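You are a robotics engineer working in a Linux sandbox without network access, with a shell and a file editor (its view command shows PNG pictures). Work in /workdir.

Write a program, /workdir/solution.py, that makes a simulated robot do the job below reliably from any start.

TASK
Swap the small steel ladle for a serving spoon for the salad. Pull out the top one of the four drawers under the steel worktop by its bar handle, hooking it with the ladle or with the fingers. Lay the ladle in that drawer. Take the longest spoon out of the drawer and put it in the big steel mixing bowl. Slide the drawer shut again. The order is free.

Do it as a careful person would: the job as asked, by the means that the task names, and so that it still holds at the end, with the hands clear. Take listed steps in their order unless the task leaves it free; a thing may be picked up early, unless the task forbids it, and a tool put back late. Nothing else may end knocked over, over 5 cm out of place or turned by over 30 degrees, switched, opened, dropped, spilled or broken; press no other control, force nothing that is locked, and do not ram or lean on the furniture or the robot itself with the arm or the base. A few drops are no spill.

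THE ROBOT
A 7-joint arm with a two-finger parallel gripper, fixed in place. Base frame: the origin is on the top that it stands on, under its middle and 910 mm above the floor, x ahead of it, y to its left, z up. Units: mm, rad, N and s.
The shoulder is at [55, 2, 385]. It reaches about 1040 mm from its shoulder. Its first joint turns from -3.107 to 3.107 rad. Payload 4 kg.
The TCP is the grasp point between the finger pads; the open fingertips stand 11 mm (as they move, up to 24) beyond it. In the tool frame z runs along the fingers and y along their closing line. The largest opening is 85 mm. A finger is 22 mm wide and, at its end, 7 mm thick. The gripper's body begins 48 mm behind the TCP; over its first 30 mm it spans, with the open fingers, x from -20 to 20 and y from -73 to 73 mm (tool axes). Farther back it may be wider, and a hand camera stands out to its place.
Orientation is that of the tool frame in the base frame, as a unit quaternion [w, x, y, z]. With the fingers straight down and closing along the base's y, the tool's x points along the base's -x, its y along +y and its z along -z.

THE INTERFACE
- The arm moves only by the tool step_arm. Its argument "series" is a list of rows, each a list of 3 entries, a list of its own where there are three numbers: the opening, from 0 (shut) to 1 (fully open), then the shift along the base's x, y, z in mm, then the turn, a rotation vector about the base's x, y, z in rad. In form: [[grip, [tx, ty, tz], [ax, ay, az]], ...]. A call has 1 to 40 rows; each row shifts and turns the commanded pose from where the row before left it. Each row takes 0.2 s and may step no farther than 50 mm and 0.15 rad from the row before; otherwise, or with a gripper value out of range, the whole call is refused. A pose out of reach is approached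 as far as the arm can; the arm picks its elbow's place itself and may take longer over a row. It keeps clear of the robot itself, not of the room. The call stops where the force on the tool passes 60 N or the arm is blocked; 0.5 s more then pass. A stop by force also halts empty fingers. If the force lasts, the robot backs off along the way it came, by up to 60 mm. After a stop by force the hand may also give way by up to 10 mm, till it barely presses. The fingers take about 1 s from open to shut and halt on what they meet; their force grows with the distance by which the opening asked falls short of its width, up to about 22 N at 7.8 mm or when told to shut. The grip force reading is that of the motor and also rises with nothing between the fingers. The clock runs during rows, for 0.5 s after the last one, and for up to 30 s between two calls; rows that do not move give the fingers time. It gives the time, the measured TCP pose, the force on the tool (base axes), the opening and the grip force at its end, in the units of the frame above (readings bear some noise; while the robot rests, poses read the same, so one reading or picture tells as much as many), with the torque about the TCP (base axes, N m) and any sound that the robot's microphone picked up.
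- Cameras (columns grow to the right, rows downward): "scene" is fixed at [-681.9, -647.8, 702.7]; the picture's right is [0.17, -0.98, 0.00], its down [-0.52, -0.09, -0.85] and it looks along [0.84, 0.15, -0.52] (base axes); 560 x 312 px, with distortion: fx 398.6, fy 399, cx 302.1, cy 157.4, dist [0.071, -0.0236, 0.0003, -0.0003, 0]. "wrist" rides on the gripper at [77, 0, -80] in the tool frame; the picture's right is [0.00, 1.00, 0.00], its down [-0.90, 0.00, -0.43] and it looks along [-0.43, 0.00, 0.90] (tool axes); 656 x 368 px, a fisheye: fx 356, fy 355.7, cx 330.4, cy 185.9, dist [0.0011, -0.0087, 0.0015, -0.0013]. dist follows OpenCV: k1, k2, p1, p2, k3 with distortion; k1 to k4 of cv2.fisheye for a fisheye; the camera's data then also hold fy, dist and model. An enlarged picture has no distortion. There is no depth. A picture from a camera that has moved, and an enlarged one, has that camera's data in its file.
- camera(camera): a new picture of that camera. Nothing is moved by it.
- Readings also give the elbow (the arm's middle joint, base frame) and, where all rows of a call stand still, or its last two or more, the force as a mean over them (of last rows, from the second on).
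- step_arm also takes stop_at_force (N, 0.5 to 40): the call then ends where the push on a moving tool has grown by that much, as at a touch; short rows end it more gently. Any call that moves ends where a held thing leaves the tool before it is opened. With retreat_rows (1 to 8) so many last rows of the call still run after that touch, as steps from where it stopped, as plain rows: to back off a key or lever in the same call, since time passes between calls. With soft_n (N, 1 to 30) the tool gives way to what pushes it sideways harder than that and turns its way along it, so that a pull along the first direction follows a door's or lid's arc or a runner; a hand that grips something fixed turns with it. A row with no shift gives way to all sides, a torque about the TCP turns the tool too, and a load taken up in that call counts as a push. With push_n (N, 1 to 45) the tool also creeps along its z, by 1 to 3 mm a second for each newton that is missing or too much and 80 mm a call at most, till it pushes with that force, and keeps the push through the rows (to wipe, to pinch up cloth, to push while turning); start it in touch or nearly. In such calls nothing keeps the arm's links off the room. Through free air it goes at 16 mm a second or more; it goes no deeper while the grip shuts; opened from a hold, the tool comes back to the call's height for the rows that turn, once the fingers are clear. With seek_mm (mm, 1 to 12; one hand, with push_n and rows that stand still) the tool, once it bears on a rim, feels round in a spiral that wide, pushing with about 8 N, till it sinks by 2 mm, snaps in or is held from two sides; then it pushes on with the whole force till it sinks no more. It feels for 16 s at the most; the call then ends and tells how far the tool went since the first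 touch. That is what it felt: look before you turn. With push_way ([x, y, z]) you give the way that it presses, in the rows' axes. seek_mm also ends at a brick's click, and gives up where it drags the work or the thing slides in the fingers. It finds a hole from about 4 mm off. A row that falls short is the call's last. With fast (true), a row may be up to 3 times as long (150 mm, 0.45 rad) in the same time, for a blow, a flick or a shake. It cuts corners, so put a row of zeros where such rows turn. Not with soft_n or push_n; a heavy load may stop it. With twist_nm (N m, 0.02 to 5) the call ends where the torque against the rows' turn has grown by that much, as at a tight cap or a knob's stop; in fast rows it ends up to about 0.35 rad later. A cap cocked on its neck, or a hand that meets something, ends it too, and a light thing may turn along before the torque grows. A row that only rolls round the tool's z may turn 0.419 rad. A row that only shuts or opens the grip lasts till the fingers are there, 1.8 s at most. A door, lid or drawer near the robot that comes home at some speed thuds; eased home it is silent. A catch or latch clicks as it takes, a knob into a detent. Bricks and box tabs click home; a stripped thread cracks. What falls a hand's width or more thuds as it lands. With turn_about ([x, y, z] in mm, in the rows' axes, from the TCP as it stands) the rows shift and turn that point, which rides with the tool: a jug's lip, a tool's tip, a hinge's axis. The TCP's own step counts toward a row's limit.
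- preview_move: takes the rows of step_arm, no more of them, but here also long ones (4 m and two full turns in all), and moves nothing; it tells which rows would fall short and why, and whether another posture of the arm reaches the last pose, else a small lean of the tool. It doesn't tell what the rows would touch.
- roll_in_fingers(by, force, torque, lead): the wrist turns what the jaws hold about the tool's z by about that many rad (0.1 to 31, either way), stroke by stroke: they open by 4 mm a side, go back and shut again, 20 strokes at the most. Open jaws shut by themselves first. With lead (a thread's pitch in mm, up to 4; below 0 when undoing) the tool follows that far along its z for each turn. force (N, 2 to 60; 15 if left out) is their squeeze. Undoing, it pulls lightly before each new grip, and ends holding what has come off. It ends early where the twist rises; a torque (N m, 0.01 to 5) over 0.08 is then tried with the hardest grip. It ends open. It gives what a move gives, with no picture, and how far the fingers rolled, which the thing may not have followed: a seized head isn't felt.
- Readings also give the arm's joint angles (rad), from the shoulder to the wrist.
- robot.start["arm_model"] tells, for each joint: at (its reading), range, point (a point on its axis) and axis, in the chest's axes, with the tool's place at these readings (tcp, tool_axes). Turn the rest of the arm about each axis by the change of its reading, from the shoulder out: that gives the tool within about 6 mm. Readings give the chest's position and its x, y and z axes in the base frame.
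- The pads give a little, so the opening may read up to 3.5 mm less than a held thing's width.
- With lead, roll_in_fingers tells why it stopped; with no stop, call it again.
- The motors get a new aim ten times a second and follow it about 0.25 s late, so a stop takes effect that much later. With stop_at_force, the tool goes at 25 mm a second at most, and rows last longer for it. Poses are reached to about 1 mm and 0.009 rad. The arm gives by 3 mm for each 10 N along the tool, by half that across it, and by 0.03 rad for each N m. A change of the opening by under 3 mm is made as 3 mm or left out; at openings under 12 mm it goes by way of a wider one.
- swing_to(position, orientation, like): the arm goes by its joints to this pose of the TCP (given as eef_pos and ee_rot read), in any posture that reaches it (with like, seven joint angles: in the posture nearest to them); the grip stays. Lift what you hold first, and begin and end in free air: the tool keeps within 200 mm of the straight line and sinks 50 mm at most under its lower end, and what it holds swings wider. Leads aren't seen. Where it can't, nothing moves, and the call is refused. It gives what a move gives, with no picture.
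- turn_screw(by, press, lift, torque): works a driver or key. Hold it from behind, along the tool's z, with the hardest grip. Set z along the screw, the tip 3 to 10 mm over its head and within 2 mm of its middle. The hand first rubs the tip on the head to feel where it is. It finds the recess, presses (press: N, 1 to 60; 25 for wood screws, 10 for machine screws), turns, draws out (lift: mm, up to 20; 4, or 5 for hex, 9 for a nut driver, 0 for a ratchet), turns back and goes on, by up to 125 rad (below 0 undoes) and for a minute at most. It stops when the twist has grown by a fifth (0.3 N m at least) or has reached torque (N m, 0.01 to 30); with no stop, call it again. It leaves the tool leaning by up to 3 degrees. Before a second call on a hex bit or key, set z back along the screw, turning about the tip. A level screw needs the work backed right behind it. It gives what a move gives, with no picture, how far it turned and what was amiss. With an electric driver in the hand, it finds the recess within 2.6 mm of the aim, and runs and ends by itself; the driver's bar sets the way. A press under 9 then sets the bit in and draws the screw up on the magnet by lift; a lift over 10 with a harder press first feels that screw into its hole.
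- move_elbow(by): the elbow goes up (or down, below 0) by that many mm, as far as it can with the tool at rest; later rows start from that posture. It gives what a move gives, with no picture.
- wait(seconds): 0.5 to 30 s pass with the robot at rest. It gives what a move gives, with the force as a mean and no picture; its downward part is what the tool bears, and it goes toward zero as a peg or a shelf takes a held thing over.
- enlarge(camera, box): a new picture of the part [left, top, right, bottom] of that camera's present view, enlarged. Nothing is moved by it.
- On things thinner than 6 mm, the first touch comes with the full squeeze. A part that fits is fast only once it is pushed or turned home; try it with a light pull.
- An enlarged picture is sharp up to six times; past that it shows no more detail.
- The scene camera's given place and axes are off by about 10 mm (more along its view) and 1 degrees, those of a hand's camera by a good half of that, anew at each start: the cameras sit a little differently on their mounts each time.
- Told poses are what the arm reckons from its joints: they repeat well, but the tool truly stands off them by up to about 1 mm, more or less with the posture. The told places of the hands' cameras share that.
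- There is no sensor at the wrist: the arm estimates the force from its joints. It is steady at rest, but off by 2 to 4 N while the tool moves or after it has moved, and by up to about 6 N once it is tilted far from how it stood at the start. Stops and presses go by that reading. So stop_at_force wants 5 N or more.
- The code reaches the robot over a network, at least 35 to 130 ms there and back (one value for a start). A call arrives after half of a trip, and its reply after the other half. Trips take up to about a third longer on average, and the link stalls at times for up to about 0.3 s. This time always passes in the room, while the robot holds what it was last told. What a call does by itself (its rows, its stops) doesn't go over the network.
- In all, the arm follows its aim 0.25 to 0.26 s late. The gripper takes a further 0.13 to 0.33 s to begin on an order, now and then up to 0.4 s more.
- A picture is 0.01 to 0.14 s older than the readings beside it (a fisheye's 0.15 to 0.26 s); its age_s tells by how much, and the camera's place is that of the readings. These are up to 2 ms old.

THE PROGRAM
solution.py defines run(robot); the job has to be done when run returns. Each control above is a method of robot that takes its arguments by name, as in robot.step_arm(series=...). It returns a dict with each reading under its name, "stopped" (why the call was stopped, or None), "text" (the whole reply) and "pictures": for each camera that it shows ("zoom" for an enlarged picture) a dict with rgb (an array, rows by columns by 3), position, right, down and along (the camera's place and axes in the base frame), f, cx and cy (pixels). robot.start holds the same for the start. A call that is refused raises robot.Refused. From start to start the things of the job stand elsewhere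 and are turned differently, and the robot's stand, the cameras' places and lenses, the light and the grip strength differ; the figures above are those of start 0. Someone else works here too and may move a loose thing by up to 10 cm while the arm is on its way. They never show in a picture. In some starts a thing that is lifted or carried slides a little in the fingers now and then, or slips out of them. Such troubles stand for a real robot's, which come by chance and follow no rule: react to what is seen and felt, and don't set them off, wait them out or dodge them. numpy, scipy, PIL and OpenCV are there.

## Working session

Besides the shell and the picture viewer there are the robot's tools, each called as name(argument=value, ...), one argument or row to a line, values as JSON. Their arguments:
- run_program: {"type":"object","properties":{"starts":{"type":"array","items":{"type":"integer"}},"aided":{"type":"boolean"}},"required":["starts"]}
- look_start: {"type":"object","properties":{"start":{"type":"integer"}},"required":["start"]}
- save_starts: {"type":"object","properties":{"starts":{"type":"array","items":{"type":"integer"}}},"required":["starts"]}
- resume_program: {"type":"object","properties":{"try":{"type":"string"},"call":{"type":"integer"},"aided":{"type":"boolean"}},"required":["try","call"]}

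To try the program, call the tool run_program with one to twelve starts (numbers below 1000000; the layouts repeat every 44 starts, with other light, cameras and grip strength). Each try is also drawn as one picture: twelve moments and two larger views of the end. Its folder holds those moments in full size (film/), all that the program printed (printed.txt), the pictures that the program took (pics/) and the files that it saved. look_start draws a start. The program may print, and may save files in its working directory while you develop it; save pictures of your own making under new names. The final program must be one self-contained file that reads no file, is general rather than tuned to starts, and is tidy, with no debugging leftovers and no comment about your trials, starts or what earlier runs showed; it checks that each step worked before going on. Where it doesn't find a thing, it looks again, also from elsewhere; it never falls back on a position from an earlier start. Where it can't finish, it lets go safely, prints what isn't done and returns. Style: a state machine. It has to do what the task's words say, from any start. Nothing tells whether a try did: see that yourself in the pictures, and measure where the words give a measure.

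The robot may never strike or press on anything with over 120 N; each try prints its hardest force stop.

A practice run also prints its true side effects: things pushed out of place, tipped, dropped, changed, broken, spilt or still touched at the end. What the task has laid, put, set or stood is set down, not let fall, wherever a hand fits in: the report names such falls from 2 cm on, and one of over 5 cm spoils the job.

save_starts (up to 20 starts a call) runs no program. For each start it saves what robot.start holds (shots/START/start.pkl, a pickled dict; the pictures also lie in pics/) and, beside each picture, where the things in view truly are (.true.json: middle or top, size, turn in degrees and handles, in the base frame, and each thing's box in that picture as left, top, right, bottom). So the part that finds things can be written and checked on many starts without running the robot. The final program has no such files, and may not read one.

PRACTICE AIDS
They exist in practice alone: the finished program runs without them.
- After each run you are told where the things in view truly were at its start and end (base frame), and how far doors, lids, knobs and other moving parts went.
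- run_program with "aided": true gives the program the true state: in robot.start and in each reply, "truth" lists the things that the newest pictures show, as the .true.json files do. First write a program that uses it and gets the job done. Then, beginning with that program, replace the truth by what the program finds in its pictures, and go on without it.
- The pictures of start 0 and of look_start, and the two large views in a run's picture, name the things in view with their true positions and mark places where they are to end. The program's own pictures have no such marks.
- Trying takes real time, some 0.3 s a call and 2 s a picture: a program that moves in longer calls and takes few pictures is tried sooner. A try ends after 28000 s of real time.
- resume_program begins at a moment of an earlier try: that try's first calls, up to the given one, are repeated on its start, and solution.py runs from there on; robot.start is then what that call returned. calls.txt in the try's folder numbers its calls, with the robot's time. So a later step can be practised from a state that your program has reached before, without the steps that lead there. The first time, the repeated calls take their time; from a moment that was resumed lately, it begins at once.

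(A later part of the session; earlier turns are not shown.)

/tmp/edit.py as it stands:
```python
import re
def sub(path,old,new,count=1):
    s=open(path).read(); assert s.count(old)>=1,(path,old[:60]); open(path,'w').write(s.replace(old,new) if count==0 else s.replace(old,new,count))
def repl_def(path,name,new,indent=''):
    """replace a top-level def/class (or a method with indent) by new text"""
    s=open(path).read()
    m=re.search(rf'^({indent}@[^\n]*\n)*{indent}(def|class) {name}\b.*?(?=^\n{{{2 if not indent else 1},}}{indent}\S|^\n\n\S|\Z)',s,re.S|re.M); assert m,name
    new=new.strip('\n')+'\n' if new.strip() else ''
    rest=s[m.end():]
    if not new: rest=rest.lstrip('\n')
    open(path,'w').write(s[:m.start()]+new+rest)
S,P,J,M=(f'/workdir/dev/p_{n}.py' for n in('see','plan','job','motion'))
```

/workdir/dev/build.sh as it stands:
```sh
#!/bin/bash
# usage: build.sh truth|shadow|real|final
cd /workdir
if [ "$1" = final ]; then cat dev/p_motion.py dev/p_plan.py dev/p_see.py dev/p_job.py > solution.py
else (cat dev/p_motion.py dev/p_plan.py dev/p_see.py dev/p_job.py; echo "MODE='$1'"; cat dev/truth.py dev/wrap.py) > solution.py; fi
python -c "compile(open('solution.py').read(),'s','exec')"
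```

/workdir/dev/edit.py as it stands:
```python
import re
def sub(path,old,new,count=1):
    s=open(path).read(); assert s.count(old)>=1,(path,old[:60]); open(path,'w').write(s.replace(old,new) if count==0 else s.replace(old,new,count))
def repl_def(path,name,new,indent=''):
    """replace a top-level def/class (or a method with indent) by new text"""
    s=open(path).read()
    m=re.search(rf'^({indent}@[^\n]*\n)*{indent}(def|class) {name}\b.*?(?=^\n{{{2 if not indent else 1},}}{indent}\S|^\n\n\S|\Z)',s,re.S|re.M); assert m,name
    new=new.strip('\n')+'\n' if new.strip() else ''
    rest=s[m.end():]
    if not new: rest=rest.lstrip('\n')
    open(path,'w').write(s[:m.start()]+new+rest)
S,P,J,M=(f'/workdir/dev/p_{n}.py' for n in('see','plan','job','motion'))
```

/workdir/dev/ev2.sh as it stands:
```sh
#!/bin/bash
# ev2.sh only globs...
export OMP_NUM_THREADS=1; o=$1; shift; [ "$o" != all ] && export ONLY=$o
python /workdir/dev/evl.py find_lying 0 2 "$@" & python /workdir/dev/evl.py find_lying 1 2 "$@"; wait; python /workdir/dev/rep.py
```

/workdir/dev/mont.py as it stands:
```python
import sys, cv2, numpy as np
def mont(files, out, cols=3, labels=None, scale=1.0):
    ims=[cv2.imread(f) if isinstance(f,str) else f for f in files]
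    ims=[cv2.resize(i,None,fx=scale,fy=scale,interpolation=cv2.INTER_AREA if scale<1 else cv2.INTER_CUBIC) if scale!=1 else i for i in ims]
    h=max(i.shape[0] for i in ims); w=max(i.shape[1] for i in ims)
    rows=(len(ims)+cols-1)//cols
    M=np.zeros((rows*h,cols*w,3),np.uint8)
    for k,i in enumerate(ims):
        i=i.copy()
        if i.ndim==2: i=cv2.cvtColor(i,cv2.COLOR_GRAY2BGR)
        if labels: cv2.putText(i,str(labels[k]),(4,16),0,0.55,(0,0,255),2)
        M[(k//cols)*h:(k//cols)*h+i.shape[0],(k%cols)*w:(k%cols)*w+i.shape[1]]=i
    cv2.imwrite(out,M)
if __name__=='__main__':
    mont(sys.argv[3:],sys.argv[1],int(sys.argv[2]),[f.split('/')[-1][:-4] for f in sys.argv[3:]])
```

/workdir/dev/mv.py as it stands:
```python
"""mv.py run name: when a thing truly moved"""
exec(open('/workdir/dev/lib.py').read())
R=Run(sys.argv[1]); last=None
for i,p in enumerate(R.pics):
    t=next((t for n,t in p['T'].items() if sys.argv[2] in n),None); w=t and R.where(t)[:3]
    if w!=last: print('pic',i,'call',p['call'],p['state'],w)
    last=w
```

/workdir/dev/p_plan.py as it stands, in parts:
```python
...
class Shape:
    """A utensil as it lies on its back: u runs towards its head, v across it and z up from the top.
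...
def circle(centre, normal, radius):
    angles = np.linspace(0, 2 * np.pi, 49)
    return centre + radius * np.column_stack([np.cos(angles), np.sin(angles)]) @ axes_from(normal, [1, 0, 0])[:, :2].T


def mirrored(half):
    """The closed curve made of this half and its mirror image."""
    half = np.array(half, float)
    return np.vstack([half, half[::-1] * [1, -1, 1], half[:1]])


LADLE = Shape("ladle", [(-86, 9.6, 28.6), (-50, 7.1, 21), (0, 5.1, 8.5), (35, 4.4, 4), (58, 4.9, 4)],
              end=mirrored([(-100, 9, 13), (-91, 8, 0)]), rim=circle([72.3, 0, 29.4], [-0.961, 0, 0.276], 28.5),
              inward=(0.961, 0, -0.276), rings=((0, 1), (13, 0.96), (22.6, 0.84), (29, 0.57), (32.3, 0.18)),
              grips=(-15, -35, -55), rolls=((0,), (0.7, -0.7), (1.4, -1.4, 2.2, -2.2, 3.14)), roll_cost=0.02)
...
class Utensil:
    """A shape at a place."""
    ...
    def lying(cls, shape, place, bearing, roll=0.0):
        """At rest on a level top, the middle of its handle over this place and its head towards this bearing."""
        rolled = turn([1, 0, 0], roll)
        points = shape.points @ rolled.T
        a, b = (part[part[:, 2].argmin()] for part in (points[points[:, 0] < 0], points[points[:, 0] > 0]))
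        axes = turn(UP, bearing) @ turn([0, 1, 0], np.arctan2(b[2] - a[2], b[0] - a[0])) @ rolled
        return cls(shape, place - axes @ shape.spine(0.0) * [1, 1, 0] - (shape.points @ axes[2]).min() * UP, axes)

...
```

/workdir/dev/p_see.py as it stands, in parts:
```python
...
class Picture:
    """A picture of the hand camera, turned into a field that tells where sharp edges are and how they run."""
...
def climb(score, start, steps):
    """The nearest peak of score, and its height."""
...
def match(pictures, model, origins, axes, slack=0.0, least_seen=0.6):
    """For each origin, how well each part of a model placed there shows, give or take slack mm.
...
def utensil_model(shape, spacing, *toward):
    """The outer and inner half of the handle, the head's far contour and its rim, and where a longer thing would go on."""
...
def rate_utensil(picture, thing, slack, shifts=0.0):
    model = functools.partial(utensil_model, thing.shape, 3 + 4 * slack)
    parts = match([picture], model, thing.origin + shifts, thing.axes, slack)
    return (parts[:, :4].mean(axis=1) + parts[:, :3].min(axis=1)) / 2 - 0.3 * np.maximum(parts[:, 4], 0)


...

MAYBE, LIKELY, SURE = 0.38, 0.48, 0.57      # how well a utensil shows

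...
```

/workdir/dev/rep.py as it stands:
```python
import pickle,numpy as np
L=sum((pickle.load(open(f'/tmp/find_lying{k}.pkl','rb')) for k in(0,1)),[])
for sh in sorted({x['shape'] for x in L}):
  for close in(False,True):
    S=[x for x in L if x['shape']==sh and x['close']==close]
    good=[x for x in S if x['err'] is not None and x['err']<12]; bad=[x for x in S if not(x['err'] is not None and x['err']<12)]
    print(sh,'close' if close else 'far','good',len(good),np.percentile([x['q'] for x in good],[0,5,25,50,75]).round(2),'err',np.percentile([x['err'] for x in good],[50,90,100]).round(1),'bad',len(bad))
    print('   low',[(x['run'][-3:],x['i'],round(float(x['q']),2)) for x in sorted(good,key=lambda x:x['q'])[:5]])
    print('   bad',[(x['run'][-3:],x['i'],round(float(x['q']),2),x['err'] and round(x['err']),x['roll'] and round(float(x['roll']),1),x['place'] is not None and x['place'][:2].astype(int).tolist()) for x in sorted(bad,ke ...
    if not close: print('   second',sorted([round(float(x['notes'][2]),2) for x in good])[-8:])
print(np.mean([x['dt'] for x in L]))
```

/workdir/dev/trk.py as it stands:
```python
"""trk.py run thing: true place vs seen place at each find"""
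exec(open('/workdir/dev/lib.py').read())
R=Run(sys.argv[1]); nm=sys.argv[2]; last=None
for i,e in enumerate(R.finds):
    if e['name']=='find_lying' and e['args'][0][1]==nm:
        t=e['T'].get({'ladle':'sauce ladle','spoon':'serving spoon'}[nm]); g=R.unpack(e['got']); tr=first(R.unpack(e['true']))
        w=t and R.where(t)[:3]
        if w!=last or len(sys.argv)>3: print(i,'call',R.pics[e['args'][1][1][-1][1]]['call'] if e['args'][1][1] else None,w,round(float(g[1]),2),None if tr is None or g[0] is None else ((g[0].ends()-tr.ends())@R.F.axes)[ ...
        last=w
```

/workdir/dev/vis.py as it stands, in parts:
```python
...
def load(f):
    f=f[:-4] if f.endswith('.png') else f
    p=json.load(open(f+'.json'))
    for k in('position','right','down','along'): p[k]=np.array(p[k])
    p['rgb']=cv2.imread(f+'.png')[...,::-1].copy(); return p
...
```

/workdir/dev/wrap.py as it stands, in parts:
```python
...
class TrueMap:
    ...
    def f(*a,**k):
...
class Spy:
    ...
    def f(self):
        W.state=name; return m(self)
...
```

```bash
cd /workdir/dev; export OMP_NUM_THREADS=1; cat > t3.py <<'E'
exec(open('/workdir/dev/lib.py').read())
hook=int(sys.argv[1]); obs=[]
for v,*r in pickle.load(open('/tmp/obs.pkl','rb')):
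    p=Picture.__new__(Picture); vars(p).update(v); obs.append([p,*r])
def shape(x):
    tilt=x[3]; inward=np.array([np.cos(tilt),0,-np.sin(tilt)])
    handle=[(x[9],x[15],x[10]),(-50,x[16],x[11]),(0,x[17],x[12]),(35,x[18],x[13]),(58,x[19],x[14])]
    if hook: handle=[(x[20],9.3,x[21])]+handle
    return Shape('ladle',handle,end=mirrored([(-100, 9, 13), (-91, 8, 0)]),rim=circle([x[0],0,x[1]],-inward,x[2]),inward=inward,
      rings=((0,1),(x[4]*.4,x[5]),(x[4]*.7,x[6]),(x[4]*.9,x[7]),(x[4],x[8])),grips=(),rolls=(),roll_cost=0)
def parts(p,sh,g,slack=1.): return match([p],functools.partial(utensil_model.__wrapped__,sh,4.),g.origin,g.axes,slack)[0]
x=np.array([72.3,29.4,28.5,.28,32.3,.96,.84,.57,.18, -86,28.6,21,8.5,4,4, 9.6,7.1,5.1,4.4,4.9, -96,25])
steps=np.array([1,1,.7,.04,1.5,.03,.03,.05,.08, 3,1.5,1.5,1.5,1.5,1.5, .6,.6,.6,.6,.6, 2,2])
rolled=np.array([abs(o[3])>.3 for o in obs])
for it in range(5):
    sh=shape(x); G=[]; slack=2. if it<2 else 1.
    for o in obs:
        p,pl,b,ro=o; f=lambda y:Utensil.lying(LADLE,pl+[y[0],y[1],0],b+y[2],ro+.1*np.tanh(y[3]))
        m=functools.partial(utensil_model,sh,4.)
        def r(y): g=f(y); return match([p],m,g.origin,g.axes,slack)[0,:4].mean()
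        y,q=climb(r,np.zeros(4),[1.5,1.5,.01,.5]); G.append(f(y)); o[1]=pl+[y[0],y[1],0]; o[2]=b+y[2]
    Pp=np.array([parts(o[0],sh,g) for o,g in zip(obs,G)]); print(Pp[~rolled].mean(0).round(3),Pp[rolled].mean(0).round(3),flush=True)
    for blk in (np.arange(9),np.arange(9,15),np.arange(15,22 if hook else 20)):
        def sc(z):
            y=x.copy(); y[blk]=z; sh=shape(y); return np.mean([parts(o[0],sh,g,slack)[:4].mean() for o,g in zip(obs,G)])*10
        x[blk],q=climb(sc,x[blk],steps[blk])
    print(x.round(2).tolist(),round(q,3),flush=True)
E
(timeout 570 python t3.py 0 > /tmp/h0.txt & timeout 570 python t3.py 1 > /tmp/h1.txt; wait); cat /tmp/h0.txt; echo; cat /tmp/h1.txt
```

```text
[0.776 0.872 0.658 0.459 0.003] [ 0.736  0.758  0.543  0.353 -0.019]
[72.86, 30.13, 28.25, 0.29, 30.33, 0.94, 0.83, 0.61, 0.2, -85.38, 28.6, 20.95, 8.81, 2.89, 1.12, 8.0, 6.7, 4.59, 3.44, 4.65, -96.0, 25.0] 7.364
[0.785 0.851 0.643 0.51  0.012] [ 0.754  0.784  0.558  0.426 -0.014]
[73.02, 30.24, 28.18, 0.29, 29.31, 0.94, 0.82, 0.64, 0.25, -83.88, 28.65, 20.96, 8.65, 2.66, 0.65, 7.99, 6.45, 4.53, 3.35, 4.5, -96.0, 25.0] 7.518
[0.823 0.864 0.648 0.522 0.01 ] [ 0.771  0.803  0.573  0.455 -0.017]
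[73.0, 30.13, 28.24, 0.29, 29.16, 0.94, 0.84, 0.65, 0.26, -83.63, 28.64, 20.95, 8.51, 2.71, 0.96, 7.99, 6.48, 4.56, 3.63, 4.67, -96.0, 25.0] 6.787
[0.826 0.871 0.659 0.527 0.01 ] [ 0.773  0.805  0.567  0.465 -0.018]
[72.98, 30.16, 28.26, 0.29, 28.97, 0.94, 0.84, 0.66, 0.25, -83.63, 28.64, 20.95, 8.51, 2.71, 0.96, 7.99, 6.55, 4.66, 3.87, 4.73, -96.0, 25.0] 6.818
[0.828 0.876 0.663 0.528 0.01 ] [ 0.773  0.806  0.566  0.464 -0.018]
[73.0, 30.15, 28.29, 0.29, 28.8, 0.95, 0.85, 0.67, 0.23, -83.63, 28.64, 20.95, 8.51, 2.71, 0.96, 7.99, 6.55, 4.75, 4.0, 4.73, -96.0, 25.0] 6.83

[0.696 0.871 0.658 0.469 0.002] [ 0.666  0.756  0.546  0.355 -0.03 ]
[72.59, 29.91, 28.26, 0.28, 30.86, 0.94, 0.83, 0.6, 0.24, -92.27, 30.57, 20.89, 8.7, 2.77, 1.07, 9.09, 6.62, 4.39, 3.79, 4.72, -92.27, 23.92] 7.242
[0.75  0.85  0.639 0.511 0.002] [ 0.714  0.782  0.55   0.433 -0.028]
[72.75, 30.09, 28.19, 0.29, 29.72, 0.93, 0.82, 0.63, 0.16, -89.89, 30.13, 20.78, 8.5, 2.41, 0.46, 8.95, 6.35, 4.42, 3.31, 4.55, -89.95, 25.16] 7.442
[0.777 0.865 0.641 0.527 0.003] [ 0.752  0.805  0.574  0.453 -0.025]
[72.75, 30.1, 28.27, 0.28, 29.49, 0.94, 0.83, 0.64, 0.17, -88.7, 29.94, 20.65, 8.34, 2.49, 0.96, 9.04, 6.4, 4.57, 3.52, 4.65, -90.0, 25.47] 6.712
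[0.781 0.872 0.657 0.529 0.004] [ 0.754  0.804  0.572  0.458 -0.025]
[72.76, 30.12, 28.27, 0.29, 29.31, 0.94, 0.84, 0.64, 0.17, -87.29, 29.67, 20.57, 8.25, 2.58, 0.96, 8.95, 6.48, 4.77, 3.79, 4.77, -89.98, 25.63] 6.742
[0.782 0.879 0.66  0.53  0.004] [ 0.755  0.806  0.573  0.456 -0.024]
[72.76, 30.12, 28.27, 0.29, 29.31, 0.94, 0.84, 0.64, 0.17, -87.29, 29.67, 20.57, 8.25, 2.58, 0.96, 8.95, 6.48, 4.77, 4.02, 4.77, -89.98, 25.63] 6.751
```

```bash
cd /workdir/dev; export OMP_NUM_THREADS=1; rm /tmp/obs.pkl; python - <<'E'
exec(open('edit.py').read())
sub(P,"""rim=circle([72.3, 0, 29.4], [-0.961, 0, 0.276], 28.5),
              inward=(0.961, 0, -0.276), rings=((0, 1), (13, 0.96), (22.6, 0.84), (29, 0.57), (32.3, 0.18)),""",
"""rim=circle([73, 0, 30.1], [-0.958, 0, 0.286], 28.3),
              inward=(0.958, 0, -0.286), rings=((0, 1), (12, 0.95), (20.7, 0.85), (26.6, 0.66), (29.6, 0.23)),""")
sub(P,"[(-86, 9.6, 28.6), (-50, 7.1, 21), (0, 5.1, 8.5), (35, 4.4, 4), (58, 4.9, 4)]","[(-84, 8.3, 28.6), (-50, 6.6, 21), (0, 4.8, 8.5), (35, 4, 2.8), (58, 4.7, 1.6)]")
E
./ev2.sh ladle '025*' '026*' '022_start115' '022_start119'
```

```text
ladle far good 40 [0.51 0.52 0.61 0.66 0.72] err [ 3.1  6.2 11.3] bad 1
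   low [('153', 4, 0.51), ('186', 69, 0.52), ('141', 26, 0.52), ('205', 21, 0.52), ('153', 25, 0.53)]
   bad [('119', 23, 0.45, None, 2.2, [-168, -249])]
   second [0.4, 0.4, 0.41, 0.41, 0.44, 0.46, 0.46, 0.49]
ladle close good 61 [0.53 0.56 0.67 0.74 0.77] err [2.7 4.8 8.5] bad 1
   low [('119', 26, 0.53), ('153', 22, 0.53), ('141', 23, 0.55), ('179', 23, 0.56), ('153', 6, 0.56)]
   bad [('115', 20, 0.62, 28, 3.1, [203, 131])]
3.221820368350131
```

```bash
cd /workdir/dev; export OMP_NUM_THREADS=1; python - <<'E'
exec(open('edit.py').read())
sub(S,"""    parts = match([picture], model, thing.origin + shifts, thing.axes, slack)
    return (parts[:, :4].mean(axis=1) + parts[:, :3].min(axis=1)) / 2 - 0.3 * np.maximum(parts[:, 4], 0)
""","""    outer, inner, contour, rim, beyond = match([picture], model, thing.origin + shifts, thing.axes, slack).T
    poorest = np.min([outer, inner, 0.65 * contour + 0.35 * rim], axis=0)
    return (outer + inner + contour + rim) / 8 + poorest / 2 - 0.3 * np.maximum(beyond, 0)
""")
E
./ev2.sh all '025*' '026*' '022_start115' '022_start119'
```

```text
ladle far good 40 [0.45 0.48 0.57 0.64 0.71] err [ 3.   5.5 11.3] bad 1
   low [('153', 4, 0.45), ('141', 26, 0.46), ('141', 24, 0.48), ('153', 23, 0.5), ('153', 25, 0.5)]
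   bad [('119', 23, 0.45, None, 2.2, [-168, -249])]
   second [0.36, 0.36, 0.37, 0.39, 0.41, 0.41, 0.42, 0.44]
ladle close good 62 [0.47 0.53 0.63 0.7  0.74] err [2.6 4.8 8.1] bad 0
   low [('119', 26, 0.47), ('141', 23, 0.47), ('179', 23, 0.5), ('153', 22, 0.52), ('205', 20, 0.53)]
   bad []
spoon far good 30 [0.43 0.45 0.56 0.62 0.68] err [2.6 5.8 8.7] bad 12
   low [('177', 14, 0.43), ('177', 20, 0.44), ('269', 23, 0.45), ('225', 12, 0.48), ('269', 21, 0.5)]
   bad [('132', 19, 0.39, None, -0.2, [133, 294]), ('132', 18, 0.3, None, -0.4, [296, 294]), ('269', 27, 0.29, None, -0.0, [96, 90]), ('132', 15, 0.28, 565, -0.3, [108, 134]), ('186', 18, 0.26, None, -0.0, [236, 295]), ('132', 27, 0.25, 386, -0.0, [-131, -90]), ('186', 43, 0.25, None, -0.0, [352, 309]), ('132', 14, 0.24, 383, 0.0, [-131, -94]), ('269', 30, 0.23, None, -0.2, [267, 291])]
   second [0.33, 0.33, 0.33, 0.33, 0.33, 0.33, 0.35, 0.36]
spoon close good 40 [0.38 0.52 0.6  0.63 0.69] err [3.3 6.3 9.1] bad 3
   low [('269', 16, 0.38), ('177', 23, 0.51), ('132', 13, 0.52), ('211', 13, 0.53), ('176', 13, 0.54)]
   bad [('186', 42, 0.29, None, 0.0, [205, 352]), ('269', 29, 0.23, None, 0.1, [235, 283]), ('132', 16, 0.09, 341, 0.0, [-6, 45])]
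3.092119856083647
```

```bash
cd /workdir/dev; export OMP_NUM_THREADS=1; sed -i 's/MAYBE, LIKELY, SURE = 0.38, 0.48, 0.57/MAYBE, LIKELY, SURE = 0.36, 0.45, 0.55/' p_see.py; timeout 300 python seeit2.py 119:23 119:26 141:23; timeout 250 python fake.py "[5,10,1]" | tail -5; ./build.sh shadow
```

```text
119:23 0.45 2.24 [0.53 0.12 0.84] None
119:26 0.47 1.47 [-0.1  -0.    0.99] (np.float64(1.55), [[6.0, 1.0, 1.0], [5.0, 2.0, -1.0]])
141:23 0.47 -1.66 [0.07 0.01 1.  ] (np.float64(-1.64), [[-5.0, 3.0, -0.0], [3.0, 5.0, 1.0]])
5 ['Done.'] [('drag', [-135.0, 18.0, -124.0], [0.0, 0.6, -0.8], [0.4, -0.7, -0.6]), ('drag', [-87.0, 10.0, -123.0], [-0.0, 0.6, -0.8], [0.5, -0.7, -0.5])] 1137 21
10 ['Done.'] [] 1116 5
1 ['Done.'] [] 1091 11
```

View /workdir/dev/m.png

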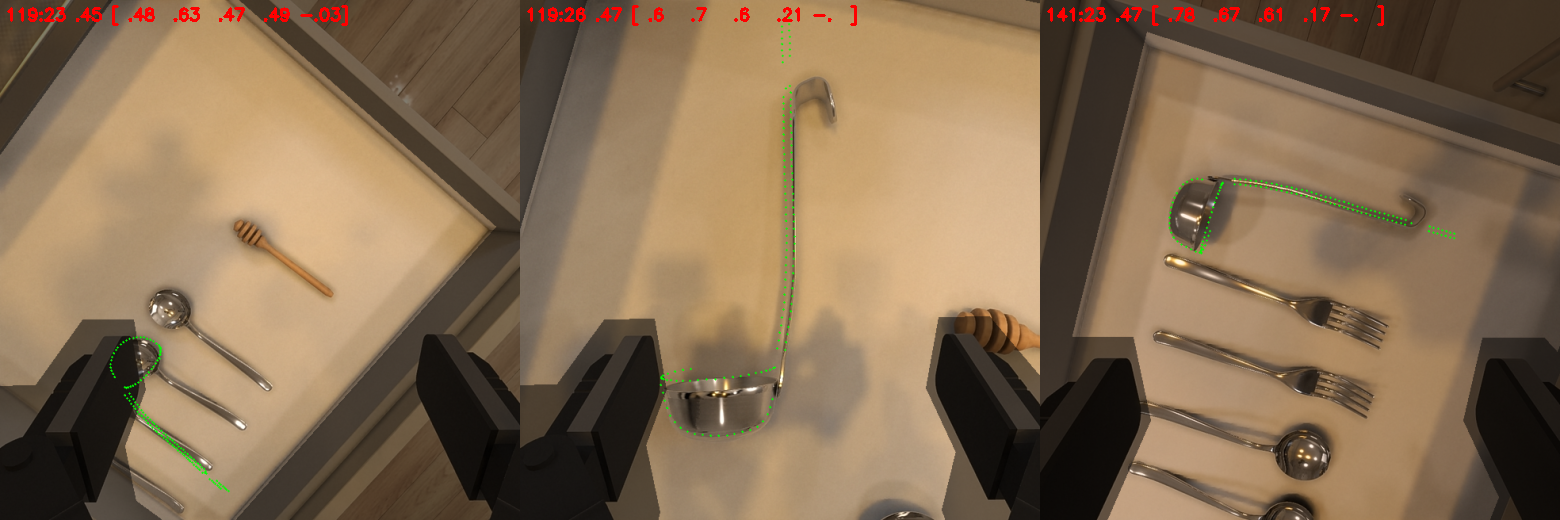

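run_program(
  starts=[313,318,357,310,312,314,315,316,320,321,322,323],
  aided=true,
)

```text
start 313: the program ran to its end; ended at 407 s after 170 calls; force stops 0; side effects: none; picture: runs/027_start313/film.png
truly, at the start (base frame, mm): top drawer middle [700.0, 127.0, -131.0], slid to 0.0 (shut 0.0, open 475.0); sauce ladle middle [788.0, -6.0, 30.0], turned 108.0 degrees; steel mixing bowl middle [425.0, 31.0, 63.0], turned -157.0 degrees
truly, at the end (base frame, mm): top drawer middle [700.0, 127.0, -131.0], slid to -0.0 (shut 0.0, open 475.0); serving spoon middle [412.0, 99.0, 87.0], turned -80.0 degrees; steel mixing bowl middle [425.0, 31.0, 63.0], turned -157.0 degrees; toaster oven door middle [351.0, 337.0, 143.0], turned to -0.0 degrees (shut 0.0, open 88.0); toaster oven temperature dial middle [572.0, 323.0, 192.0], turned to 0.0 degrees (shut 0.0, open 270.0)
truly, parts that move: top drawer slides from 0 (shut) to 475 (open) mm: 0 at the start, 0 to 414 on the way, -0 at the end; toaster oven temperature dial turns from 0 (shut) to 270 (open) degrees: 0 at the start, 0 to 0 on the way, 0 at the end; toaster oven door turns from 0 (shut) to 88 (open) degrees: -0 at the start, -0 to -0 on the way, -0 at the end; toaster oven timer dial turns from 0 (shut) to 270 (open) degrees: 0 at the start, 0 to 0 on the way, 0 at the end; second drawer slides from 0 (shut) to 475 (open) mm: 0 at the start, 0 to 0 on the way, 0 at the end; third drawer slides from 0 (shut) to 475 (open) mm: 0 at the start, 0 to 0 on the way, 0 at the end; induction hob heat dial turns from 210 (shut) to 0 (open) degrees: 210 at the start, 210 to 210 on the way, 210 at the end
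? take_spoon find_lying 14 12 [4.  0.6 0. ]
Done.

start 318: the program ran to its end; ended at 358 s after 164 calls; force stops 0; side effects: none; picture: runs/027_start318/film.png
truly, at the start (base frame, mm): top drawer middle [650.0, -127.0, -131.0], slid to 0.0 (shut 0.0, open 475.0); sauce ladle middle [347.0, 36.0, 30.0], turned 21.0 degrees; steel mixing bowl middle [780.0, -40.0, 63.0], turned 180.0 degrees; honey bread middle [388.0, -299.0, 27.0]
truly, at the end (base frame, mm): top drawer middle [650.0, -127.0, -131.0], slid to 0.0 (shut 0.0, open 475.0); serving spoon middle [801.0, -95.0, 84.0], turned 111.0 degrees; steel mixing bowl middle [780.0, -40.0, 63.0], turned 180.0 degrees; toaster oven temperature dial middle [778.0, -323.0, 192.0], turned to 0.0 degrees (shut 0.0, open 270.0); toaster oven timer dial middle [778.0, -323.0, 94.0], turned to 0.0 degrees (shut 0.0, open 270.0)
truly, parts that move: top drawer slides from 0 (shut) to 475 (open) mm: 0 at the start, 0 to 453.9 on the way, 0 at the end; toaster oven temperature dial turns from 0 (shut) to 270 (open) degrees: 0 at the start, 0 to 0 on the way, 0 at the end; toaster oven timer dial turns from 0 (shut) to 270 (open) degrees: 0 at the start, 0 to 0 on the way, 0 at the end; toaster oven door turns from 0 (shut) to 88 (open) degrees: -0 at the start, -0 to -0 on the way, -0 at the end; second drawer slides from 0 (shut) to 475 (open) mm: 0 at the start, 0 to 0 on the way, 0 at the end; third drawer slides from 0 (shut) to 475 (open) mm: 0 at the start, 0 to 0 on the way, 0 at the end
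? survey find_edge 0 15 0.39
Done.

start 357: the program ran to its end; ended at 400 s after 172 calls; force stops 0; side effects: none; picture: runs/027_start357/film.png
truly, at the start (base frame, mm): top drawer middle [700.0, 127.0, -131.0], slid to 0.0 (shut 0.0, open 475.0); sauce ladle middle [788.0, -6.0, 30.0], turned 108.0 degrees; steel mixing bowl middle [425.0, 31.0, 63.0], turned -157.0 degrees; toaster oven temperature dial middle [572.0, 323.0, 192.0], turned to 0.0 degrees (shut 0.0, open 270.0); toaster oven timer dial middle [572.0, 323.0, 94.0], turned to 0.0 degrees (shut 0.0, open 270.0); toaster oven door middle [351.0, 337.0, 143.0], turned to -0.0 degrees (shut 0.0, open 88.0); tongs middle [650.0, 301.0, 15.0], turned 91.0 degrees
truly, at the end (base frame, mm): top drawer middle [700.0, 127.0, -131.0], slid to 0.0 (shut 0.0, open 475.0); serving spoon middle [413.0, 94.0, 86.0], turned -80.0 degrees; steel mixing bowl middle [425.0, 31.0, 63.0], turned -157.0 degrees; toaster oven door middle [351.0, 337.0, 143.0], turned to -0.0 degrees (shut 0.0, open 88.0); toaster oven temperature dial middle [572.0, 323.0, 192.0], turned to 0.0 degrees (shut 0.0, open 270.0)
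truly, parts that move: top drawer slides from 0 (shut) to 475 (open) mm: 0 at the start, 0 to 417.4 on the way, 0 at the end; toaster oven temperature dial turns from 0 (shut) to 270 (open) degrees: 0 at the start, 0 to 0 on the way, 0 at the end; toaster oven timer dial turns from 0 (shut) to 270 (open) degrees: 0 at the start, 0 to 0 on the way, 0 at the end; toaster oven door turns from 0 (shut) to 88 (open) degrees: -0 at the start, -0 to -0 on the way, -0 at the end; second drawer slides from 0 (shut) to 475 (open) mm: 0 at the start, 0 to 0 on the way, 0 at the end; third drawer slides from 0 (shut) to 475 (open) mm: 0 at the start, 0 to 0 on the way, 0 at the end; induction hob heat dial turns from 210 (shut) to 0 (open) degrees: 210 at the start, 210 to 210 on the way, 210 at the end
Done.

start 310: the program ran to its end; ended at 384 s after 177 calls; force stops 0; side effects: none; picture: runs/027_start310/film.png
truly, at the start (base frame, mm): top drawer middle [600.0, 127.0, -131.0], slid to 0.0 (shut 0.0, open 475.0); sauce ladle middle [733.0, -6.0, 30.0], turned -147.0 degrees; steel mixing bowl middle [349.0, 66.0, 63.0], turned -71.0 degrees
truly, at the end (base frame, mm): top drawer middle [600.0, 127.0, -131.0], slid to -0.0 (shut 0.0, open 475.0); serving spoon middle [317.0, 123.0, 86.0], turned -59.0 degrees; steel mixing bowl middle [349.0, 66.0, 63.0], turned -71.0 degrees; toaster oven temperature dial middle [472.0, 323.0, 192.0], turned to 0.0 degrees (shut 0.0, open 270.0); toaster oven door middle [251.0, 337.0, 143.0], turned to -0.0 degrees (shut 0.0, open 88.0); toaster oven timer dial middle [472.0, 323.0, 94.0], turned to 0.0 degrees (shut 0.0, open 270.0)
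truly, parts that move: top drawer slides from 0 (shut) to 475 (open) mm: 0 at the start, 0 to 467.5 on the way, -0 at the end; toaster oven temperature dial turns from 0 (shut) to 270 (open) degrees: 0 at the start, 0 to 0 on the way, 0 at the end; toaster oven timer dial turns from 0 (shut) to 270 (open) degrees: 0 at the start, 0 to 0 on the way, 0 at the end; toaster oven door turns from 0 (shut) to 88 (open) degrees: -0 at the start, -0 to -0 on the way, -0 at the end; second drawer slides from 0 (shut) to 475 (open) mm: 0 at the start, 0 to 0 on the way, 0 at the end; third drawer slides from 0 (shut) to 475 (open) mm: 0 at the start, 0 to 0 on the way, 0 at the end; induction hob heat dial turns from 210 (shut) to 0 (open) degrees: 210 at the start, 210 to 210 on the way, 210 at the end
TAKE_LADLE: the ladle is not between the fingers
Done.

start 312: the program ran to its end; ended at 433 s after 201 calls; force stops 0; side effects: none; picture: runs/027_start312/film.png
truly, at the start (base frame, mm): top drawer middle [585.0, -405.0, -131.0], slid to 0.0 (shut 0.0, open 475.0); sauce ladle middle [639.0, -664.0, 30.0], turned 148.0 degrees; steel mixing bowl middle [431.0, -375.0, 63.0], turned -45.0 degrees
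truly, at the end (base frame, mm): top drawer middle [585.0, -405.0, -131.0], slid to 0.0 (shut 0.0, open 475.0); sauce ladle middle [729.0, -632.0, 26.0], turned 138.0 degrees; serving spoon middle [474.0, -340.0, 83.0], turned -141.0 degrees; steel mixing bowl middle [431.0, -375.0, 63.0], turned -45.0 degrees; toaster oven temperature dial middle [632.0, -176.0, 192.0], turned to 0.0 degrees (shut 0.0, open 270.0); toaster oven timer dial middle [632.0, -176.0, 94.0], turned to 0.0 degrees (shut 0.0, open 270.0); toaster oven door middle [487.0, -10.0, 143.0], turned to -0.0 degrees (shut 0.0, open 88.0)
truly, parts that move: top drawer slides from 0 (shut) to 475 (open) mm: 0 at the start, 0 to 358.1 on the way, 0 at the end; toaster oven temperature dial turns from 0 (shut) to 270 (open) degrees: 0 at the start, 0 to 0 on the way, 0 at the end; toaster oven door turns from 0 (shut) to 88 (open) degrees: -0 at the start, -0 to -0 on the way, -0 at the end; toaster oven timer dial turns from 0 (shut) to 270 (open) degrees: 0 at the start, 0 to 0 on the way, 0 at the end; second drawer slides from 0 (shut) to 475 (open) mm: 0 at the start, 0 to 0 on the way, 0 at the end; third drawer slides from 0 (shut) to 475 (open) mm: 0 at the start, 0 to 0 on the way, 0 at the end
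TAKE_LADLE: the ladle is not between the fingers
TAKE_LADLE: the ladle is out of reach
TAKE_LADLE: the ladle is out of reach
TAKE_LADLE: the ladle is out of reach
TAKE_LADLE: the ladle is out of reach
Not done: the ladle is not in the drawer.

start 314: the program ran to its end; ended at 405 s after 182 calls; force stops 0; side effects: none; picture: runs/027_start314/film.png
truly, at the start (base frame, mm): top drawer middle [650.0, 127.0, -131.0], slid to 0.0 (shut 0.0, open 475.0); sauce ladle middle [875.0, 4.0, 30.0], turned 133.0 degrees; steel mixing bowl middle [366.0, 112.0, 63.0], turned -41.0 degrees
truly, at the end (base frame, mm): top drawer middle [650.0, 127.0, -131.0], slid to 0.0 (shut 0.0, open 475.0); serving spoon middle [323.0, 161.0, 86.0], turned -49.0 degrees; steel mixing bowl middle [366.0, 112.0, 63.0], turned -41.0 degrees; toaster oven door middle [301.0, 337.0, 143.0], turned to -0.0 degrees (shut 0.0, open 88.0); toaster oven temperature dial middle [522.0, 323.0, 192.0], turned to 0.0 degrees (shut 0.0, open 270.0); toaster oven timer dial middle [522.0, 323.0, 94.0], turned to 0.0 degrees (shut 0.0, open 270.0)
truly, parts that move: top drawer slides from 0 (shut) to 475 (open) mm: 0 at the start, 0 to 455.9 on the way, 0 at the end; toaster oven temperature dial turns from 0 (shut) to 270 (open) degrees: 0 at the start, 0 to 0 on the way, 0 at the end; toaster oven door turns from 0 (shut) to 88 (open) degrees: -0 at the start, -0 to -0 on the way, -0 at the end; toaster oven timer dial turns from 0 (shut) to 270 (open) degrees: 0 at the start, 0 to 0 on the way, 0 at the end; second drawer slides from 0 (shut) to 475 (open) mm: 0 at the start, 0 to 0 on the way, 0 at the end; third drawer slides from 0 (shut) to 475 (open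) mm: 0 at the start, 0 to 0 on the way, 0 at the end; induction hob heat dial turns from 210 (shut) to 0 (open) degrees: 210 at the start, 210 to 210 on the way, 210 at the end
TAKE_LADLE: the ladle is not between the fingers
Done.

start 315: the program ran to its end; ended at 339 s after 159 calls; force stops 0; side effects: none; picture: runs/027_start315/film.png
truly, at the start (base frame, mm): top drawer middle [550.0, -127.0, -131.0], slid to 0.0 (shut 0.0, open 475.0); sauce ladle middle [335.0, -55.0, 30.0], turned -4.0 degrees; steel mixing bowl middle [917.0, -69.0, 63.0], turned 99.0 degrees
truly, at the end (base frame, mm): top drawer middle [550.0, -127.0, -131.0], slid to 0.0 (shut 0.0, open 475.0); serving spoon middle [971.0, -89.0, 83.0], turned 162.0 degrees; steel mixing bowl middle [917.0, -69.0, 63.0], turned 99.0 degrees; toaster oven temperature dial middle [678.0, -323.0, 192.0], turned to 0.0 degrees (shut 0.0, open 270.0); toaster oven door middle [899.0, -337.0, 143.0], turned to -0.0 degrees (shut 0.0, open 88.0); toaster oven timer dial middle [678.0, -323.0, 94.0], turned to 0.0 degrees (shut 0.0, open 270.0)
truly, parts that move: top drawer slides from 0 (shut) to 475 (open) mm: 0 at the start, 0 to 465.3 on the way, 0 at the end; toaster oven temperature dial turns from 0 (shut) to 270 (open) degrees: 0 at the start, 0 to 0 on the way, 0 at the end; toaster oven timer dial turns from 0 (shut) to 270 (open) degrees: 0 at the start, 0 to 0 on the way, 0 at the end; toaster oven door turns from 0 (shut) to 88 (open) degrees: -0 at the start, -0 to -0 on the way, -0 at the end; second drawer slides from 0 (shut) to 475 (open) mm: 0 at the start, 0 to 0 on the way, 0 at the end; third drawer slides from 0 (shut) to 475 (open) mm: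 0 at the start, 0 to 0 on the way, 0 at the end; induction hob heat dial turns from 210 (shut) to 0 (open) degrees: 210 at the start, 210 to 210 on the way, 210 at the end
? survey find_edge 0 13 0.42
Done.

start 316: the program ran to its end; ended at 337 s after 160 calls; force stops 0; side effects: none; picture: runs/027_start316/film.png
truly, at the start (base frame, mm): top drawer middle [700.0, 127.0, -131.0], slid to 0.0 (shut 0.0, open 475.0); sauce ladle middle [914.0, 32.0, 30.0], turned -81.0 degrees; steel mixing bowl middle [441.0, 18.0, 63.0], turned -101.0 degrees; toaster oven temperature dial middle [572.0, 323.0, 192.0], turned to 0.0 degrees (shut 0.0, open 270.0); toaster oven timer dial middle [572.0, 323.0, 94.0], turned to 0.0 degrees (shut 0.0, open 270.0); toaster oven door middle [351.0, 337.0, 143.0], turned to -0.0 degrees (shut 0.0, open 88.0); tongs middle [650.0, 301.0, 15.0], turned 91.0 degrees
truly, at the end (base frame, mm): top drawer middle [700.0, 127.0, -131.0], slid to 0.0 (shut 0.0, open 475.0); serving spoon middle [416.0, 69.0, 83.0], turned -50.0 degrees; steel mixing bowl middle [441.0, 18.0, 63.0], turned -101.0 degrees; toaster oven temperature dial middle [572.0, 323.0, 192.0], turned to 0.0 degrees (shut 0.0, open 270.0); toaster oven door middle [351.0, 337.0, 143.0], turned to -0.0 degrees (shut 0.0, open 88.0)
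truly, parts that move: top drawer slides from 0 (shut) to 475 (open) mm: 0 at the start, 0 to 418.1 on the way, 0 at the end; toaster oven temperature dial turns from 0 (shut) to 270 (open) degrees: 0 at the start, 0 to 0 on the way, 0 at the end; toaster oven timer dial turns from 0 (shut) to 270 (open) degrees: 0 at the start, 0 to 0 on the way, 0 at the end; toaster oven door turns from 0 (shut) to 88 (open) degrees: -0 at the start, -0 to -0 on the way, -0 at the end; second drawer slides from 0 (shut) to 475 (open) mm: 0 at the start, 0 to 0 on the way, 0 at the end; third drawer slides from 0 (shut) to 475 (open) mm: 0 at the start, 0 to 0 on the way, 0 at the end; induction hob heat dial turns from 210 (shut) to 0 (open) degrees: 210 at the start, 210 to 210 on the way, 210 at the end
Done.

start 320: the program ran to its end; ended at 579 s after 218 calls; force stops 0; side effects: none; picture: runs/027_start320/film.png
truly, at the start (base frame, mm): top drawer middle [550.0, -127.0, -131.0], slid to 0.0 (shut 0.0, open 475.0); sauce ladle middle [454.0, -46.0, 30.0], turned -118.0 degrees; steel mixing bowl middle [832.0, -25.0, 63.0], turned -86.0 degrees
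truly, at the end (base frame, mm): top drawer middle [550.0, -127.0, -131.0], slid to 0.0 (shut 0.0, open 475.0); serving spoon middle [878.0, -63.0, 84.0], turned 141.0 degrees; steel mixing bowl middle [832.0, -25.0, 63.0], turned -86.0 degrees; toaster oven temperature dial middle [678.0, -323.0, 192.0], turned to 0.0 degrees (shut 0.0, open 270.0); toaster oven door middle [899.0, -337.0, 143.0], turned to -0.0 degrees (shut 0.0, open 88.0); toaster oven timer dial middle [678.0, -323.0, 94.0], turned to 0.0 degrees (shut 0.0, open 270.0)
truly, parts that move: top drawer slides from 0 (shut) to 475 (open) mm: 0 at the start, 0 to 466.3 on the way, 0 at the end; toaster oven temperature dial turns from 0 (shut) to 270 (open) degrees: 0 at the start, 0 to 0 on the way, 0 at the end; toaster oven timer dial turns from 0 (shut) to 270 (open) degrees: 0 at the start, 0 to 0 on the way, 0 at the end; toaster oven door turns from 0 (shut) to 88 (open) degrees: -0 at the start, -0 to -0 on the way, -0 at the end; second drawer slides from 0 (shut) to 475 (open) mm: 0 at the start, 0 to 0 on the way, 0 at the end; third drawer slides from 0 (shut) to 475 (open) mm: 0 at the start, 0 to 0 on the way, 0 at the end; induction hob heat dial turns from 210 (shut) to 0 (open) degrees: 210 at the start, 210 to 210 on the way, 210 at the end
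TAKE_LADLE: the ladle is not between the fingers
? lay_ladle find_lying 23 999 [21.    0.39  0.35]
? lay_ladle find_lying 25 999 [21.    0.42  0.36]
? lay_ladle find_lying 26 999 [13.    0.42  0.38]
? lay_ladle find_lying 27 999 [21.    0.44  0.39]
? lay_ladle find_lying 28 999 [21.    0.39  0.38]
? lay_ladle find_lying 30 999 [21.    0.4   0.37]
? lay_ladle find_lying 31 999 [21.    0.39  0.34]
Done.

start 321: the program ran to its end; ended at 328 s after 154 calls; force stops 0; side effects: none; picture: runs/027_start321/film.png
truly, at the start (base frame, mm): top drawer middle [650.0, 127.0, -131.0], slid to 0.0 (shut 0.0, open 475.0); sauce ladle middle [857.0, -19.0, 30.0], turned 25.0 degrees; steel mixing bowl middle [520.0, 40.0, 63.0], turned 0.0 degrees; toaster oven temperature dial middle [522.0, 323.0, 192.0], turned to 0.0 degrees (shut 0.0, open 270.0)
truly, at the end (base frame, mm): top drawer middle [650.0, 127.0, -131.0], slid to 0.0 (shut 0.0, open 475.0); serving spoon middle [508.0, 101.0, 85.0], turned -78.0 degrees; steel mixing bowl middle [520.0, 40.0, 63.0], turned 0.0 degrees; toaster oven temperature dial middle [522.0, 323.0, 192.0], turned to 0.0 degrees (shut 0.0, open 270.0); toaster oven timer dial middle [522.0, 323.0, 94.0], turned to 0.0 degrees (shut 0.0, open 270.0); toaster oven door middle [301.0, 337.0, 143.0], turned to -0.0 degrees (shut 0.0, open 88.0)
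truly, parts that move: top drawer slides from 0 (shut) to 475 (open) mm: 0 at the start, 0 to 453.2 on the way, 0 at the end; toaster oven temperature dial turns from 0 (shut) to 270 (open) degrees: 0 at the start, 0 to 0 on the way, 0 at the end; toaster oven door turns from 0 (shut) to 88 (open) degrees: -0 at the start, -0 to -0 on the way, -0 at the end; toaster oven timer dial turns from 0 (shut) to 270 (open) degrees: 0 at the start, 0 to 0 on the way, 0 at the end; second drawer slides from 0 (shut) to 475 (open) mm: 0 at the start, 0 to 0 on the way, 0 at the end; third drawer slides from 0 (shut) to 475 (open) mm: 0 at the start, 0 to 0 on the way, 0 at the end
Done.

start 322: the program ran to its end; ended at 354 s after 164 calls; force stops 0; side effects: none; picture: runs/027_start322/film.png
truly, at the start (base frame, mm): top drawer middle [550.0, -127.0, -131.0], slid to 0.0 (shut 0.0, open 475.0); sauce ladle middle [389.0, -85.0, 30.0], turned -27.0 degrees; steel mixing bowl middle [680.0, -40.0, 63.0], turned 180.0 degrees
truly, at the end (base frame, mm): top drawer middle [550.0, -127.0, -131.0], slid to 0.0 (shut 0.0, open 475.0); serving spoon middle [737.0, -45.0, 83.0], turned -171.0 degrees; steel mixing bowl middle [680.0, -40.0, 63.0], turned -180.0 degrees; toaster oven temperature dial middle [678.0, -323.0, 192.0], turned to 0.0 degrees (shut 0.0, open 270.0); toaster oven timer dial middle [678.0, -323.0, 94.0], turned to 0.0 degrees (shut 0.0, open 270.0)
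truly, parts that move: top drawer slides from 0 (shut) to 475 (open) mm: 0 at the start, 0 to 463.8 on the way, 0 at the end; toaster oven temperature dial turns from 0 (shut) to 270 (open) degrees: 0 at the start, 0 to 0 on the way, 0 at the end; toaster oven timer dial turns from 0 (shut) to 270 (open) degrees: 0 at the start, 0 to 0 on the way, 0 at the end; toaster oven door turns from 0 (shut) to 88 (open) degrees: -0 at the start, -0 to -0 on the way, -0 at the end; second drawer slides from 0 (shut) to 475 (open) mm: 0 at the start, 0 to 0 on the way, 0 at the end; third drawer slides from 0 (shut) to 475 (open) mm: 0 at the start, 0 to 0 on the way, 0 at the end
? survey find_edge 0 14 0.36
Done.

start 323: the program ran to its end; ended at 345 s after 155 calls; force stops 0; side effects: none; picture: runs/027_start323/film.png
truly, at the start (base frame, mm): top drawer middle [550.0, -127.0, -131.0], slid to 0.0 (shut 0.0, open 475.0); sauce ladle middle [520.0, -28.0, 30.0], turned 111.0 degrees; steel mixing bowl middle [804.0, -100.0, 63.0], turned 87.0 degrees
truly, at the end (base frame, mm): top drawer middle [550.0, -127.0, -131.0], slid to 0.0 (shut 0.0, open 475.0); serving spoon middle [834.0, -152.0, 84.0], turned 120.0 degrees; steel mixing bowl middle [804.0, -100.0, 63.0], turned 87.0 degrees; toaster oven temperature dial middle [678.0, -323.0, 192.0], turned to 0.0 degrees (shut 0.0, open 270.0); toaster oven door middle [899.0, -337.0, 143.0], turned to -0.0 degrees (shut 0.0, open 88.0); toaster oven timer dial middle [678.0, -323.0, 94.0], turned to 0.0 degrees (shut 0.0, open 270.0)
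truly, parts that move: top drawer slides from 0 (shut) to 475 (open) mm: 0 at the start, 0 to 465.4 on the way, 0 at the end; toaster oven temperature dial turns from 0 (shut) to 270 (open) degrees: 0 at the start, 0 to 0 on the way, 0 at the end; toaster oven timer dial turns from 0 (shut) to 270 (open) degrees: 0 at the start, 0 to 0 on the way, 0 at the end; toaster oven door turns from 0 (shut) to 88 (open) degrees: -0 at the start, -0 to -0 on the way, -0 at the end; second drawer slides from 0 (shut) to 475 (open) mm: 0 at the start, 0 to 0 on the way, 0 at the end; third drawer slides from 0 (shut) to 475 (open) mm: 0 at the start, 0 to 0 on the way, 0 at the end; induction hob heat dial turns from 210 (shut) to 0 (open) degrees: 210 at the start, 210 to 210 on the way, 210 at the end
? survey find_edge 0 13 0.43
Done.
```

```bash
cd /workdir/dev; export OMP_NUM_THREADS=1; timeout 100 python trk.py 027_start312 ladle all | head; timeout 100 python mv.py 027_start312 'sauce ladle' | head; timeout 400 python seeit2.py 320:23 320:25 320:26 320:28 312:19 312:21
```

```text
4 call 30 ([221, 100, 30], -167, 0) 0.51 [[2.0, -1.0], [2.0, -1.0]]
5 call 38 ([221, 100, 30], -167, 0) 0.57 [[1.0, -1.0], [2.0, -2.0]]
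6 call 41 ([221, 100, 30], -167, 0) 0.67 [[-0.0, 1.0], [0.0, -1.0]]
21 call 122 ([221, 100, 30], -167, 0) 0.7 [[-0.0, 1.0], [0.0, -1.0]]
23 call 141 ([262, 186, 26], -177, 35) 0.53 [[5.0, -5.0], [4.0, -1.0]]
24 call 144 ([262, 186, 26], -177, 35) 0.59 [[0.0, -4.0], [0.0, 3.0]]
26 call 156 ([262, 186, 26], -177, 35) 0.56 [[1.0, -5.0], [1.0, 3.0]]
28 call 168 ([262, 186, 26], -177, 35) 0.6 [[1.0, -4.0], [0.0, 2.0]]
30 call 180 ([262, 186, 26], -177, 35) 0.59 [[0.0, -3.0], [0.0, 3.0]]
pic 0 call 4 survey ([221, 100, 30], -167, 0)
pic 25 call 134 take_ladle ([262, 186, 26], -177, 35)
320:23 0.39 -1.32 [-0.02 -0.03  1.  ] (np.float64(-1.64), [[-2.0, -6.0, 6.0], [-1.0, 3.0, -2.0]])
320:25 0.42 -1.32 [-0.02  0.01  1.  ] (np.float64(-1.64), [[-2.0, -5.0, 5.0], [-1.0, 1.0, -2.0]])
320:26 0.42 -1.62 [ 0.06 -0.43  0.9 ] (np.float64(-1.64), [[1.0, -3.0, 0.0], [1.0, -2.0, 0.0]])
320:28 0.39 0.01 [ 0.17 -0.04  0.99] (np.float64(-1.64), [[152.0, -299.0, 19.0], [-17.0, -136.0, -1.0]])Traceback (most recent call last):
  File "/workdir/dev/seeit2.py", line 5, in <module>
    r,i=a.split(':'); R=Run('start'+r if '_' not in r else r); e=R.finds[int(i)]; R.mount=e['mount']; A=R.args(e); g,q=find_lying(*A); tr=first(R.unpack(e['true'])) if 'true' in e else None
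                                                                                                                       ~~~~~~~~~~^^^^
TypeError: find_lying() missing 2 required positional arguments: 'room' and 'height'
```

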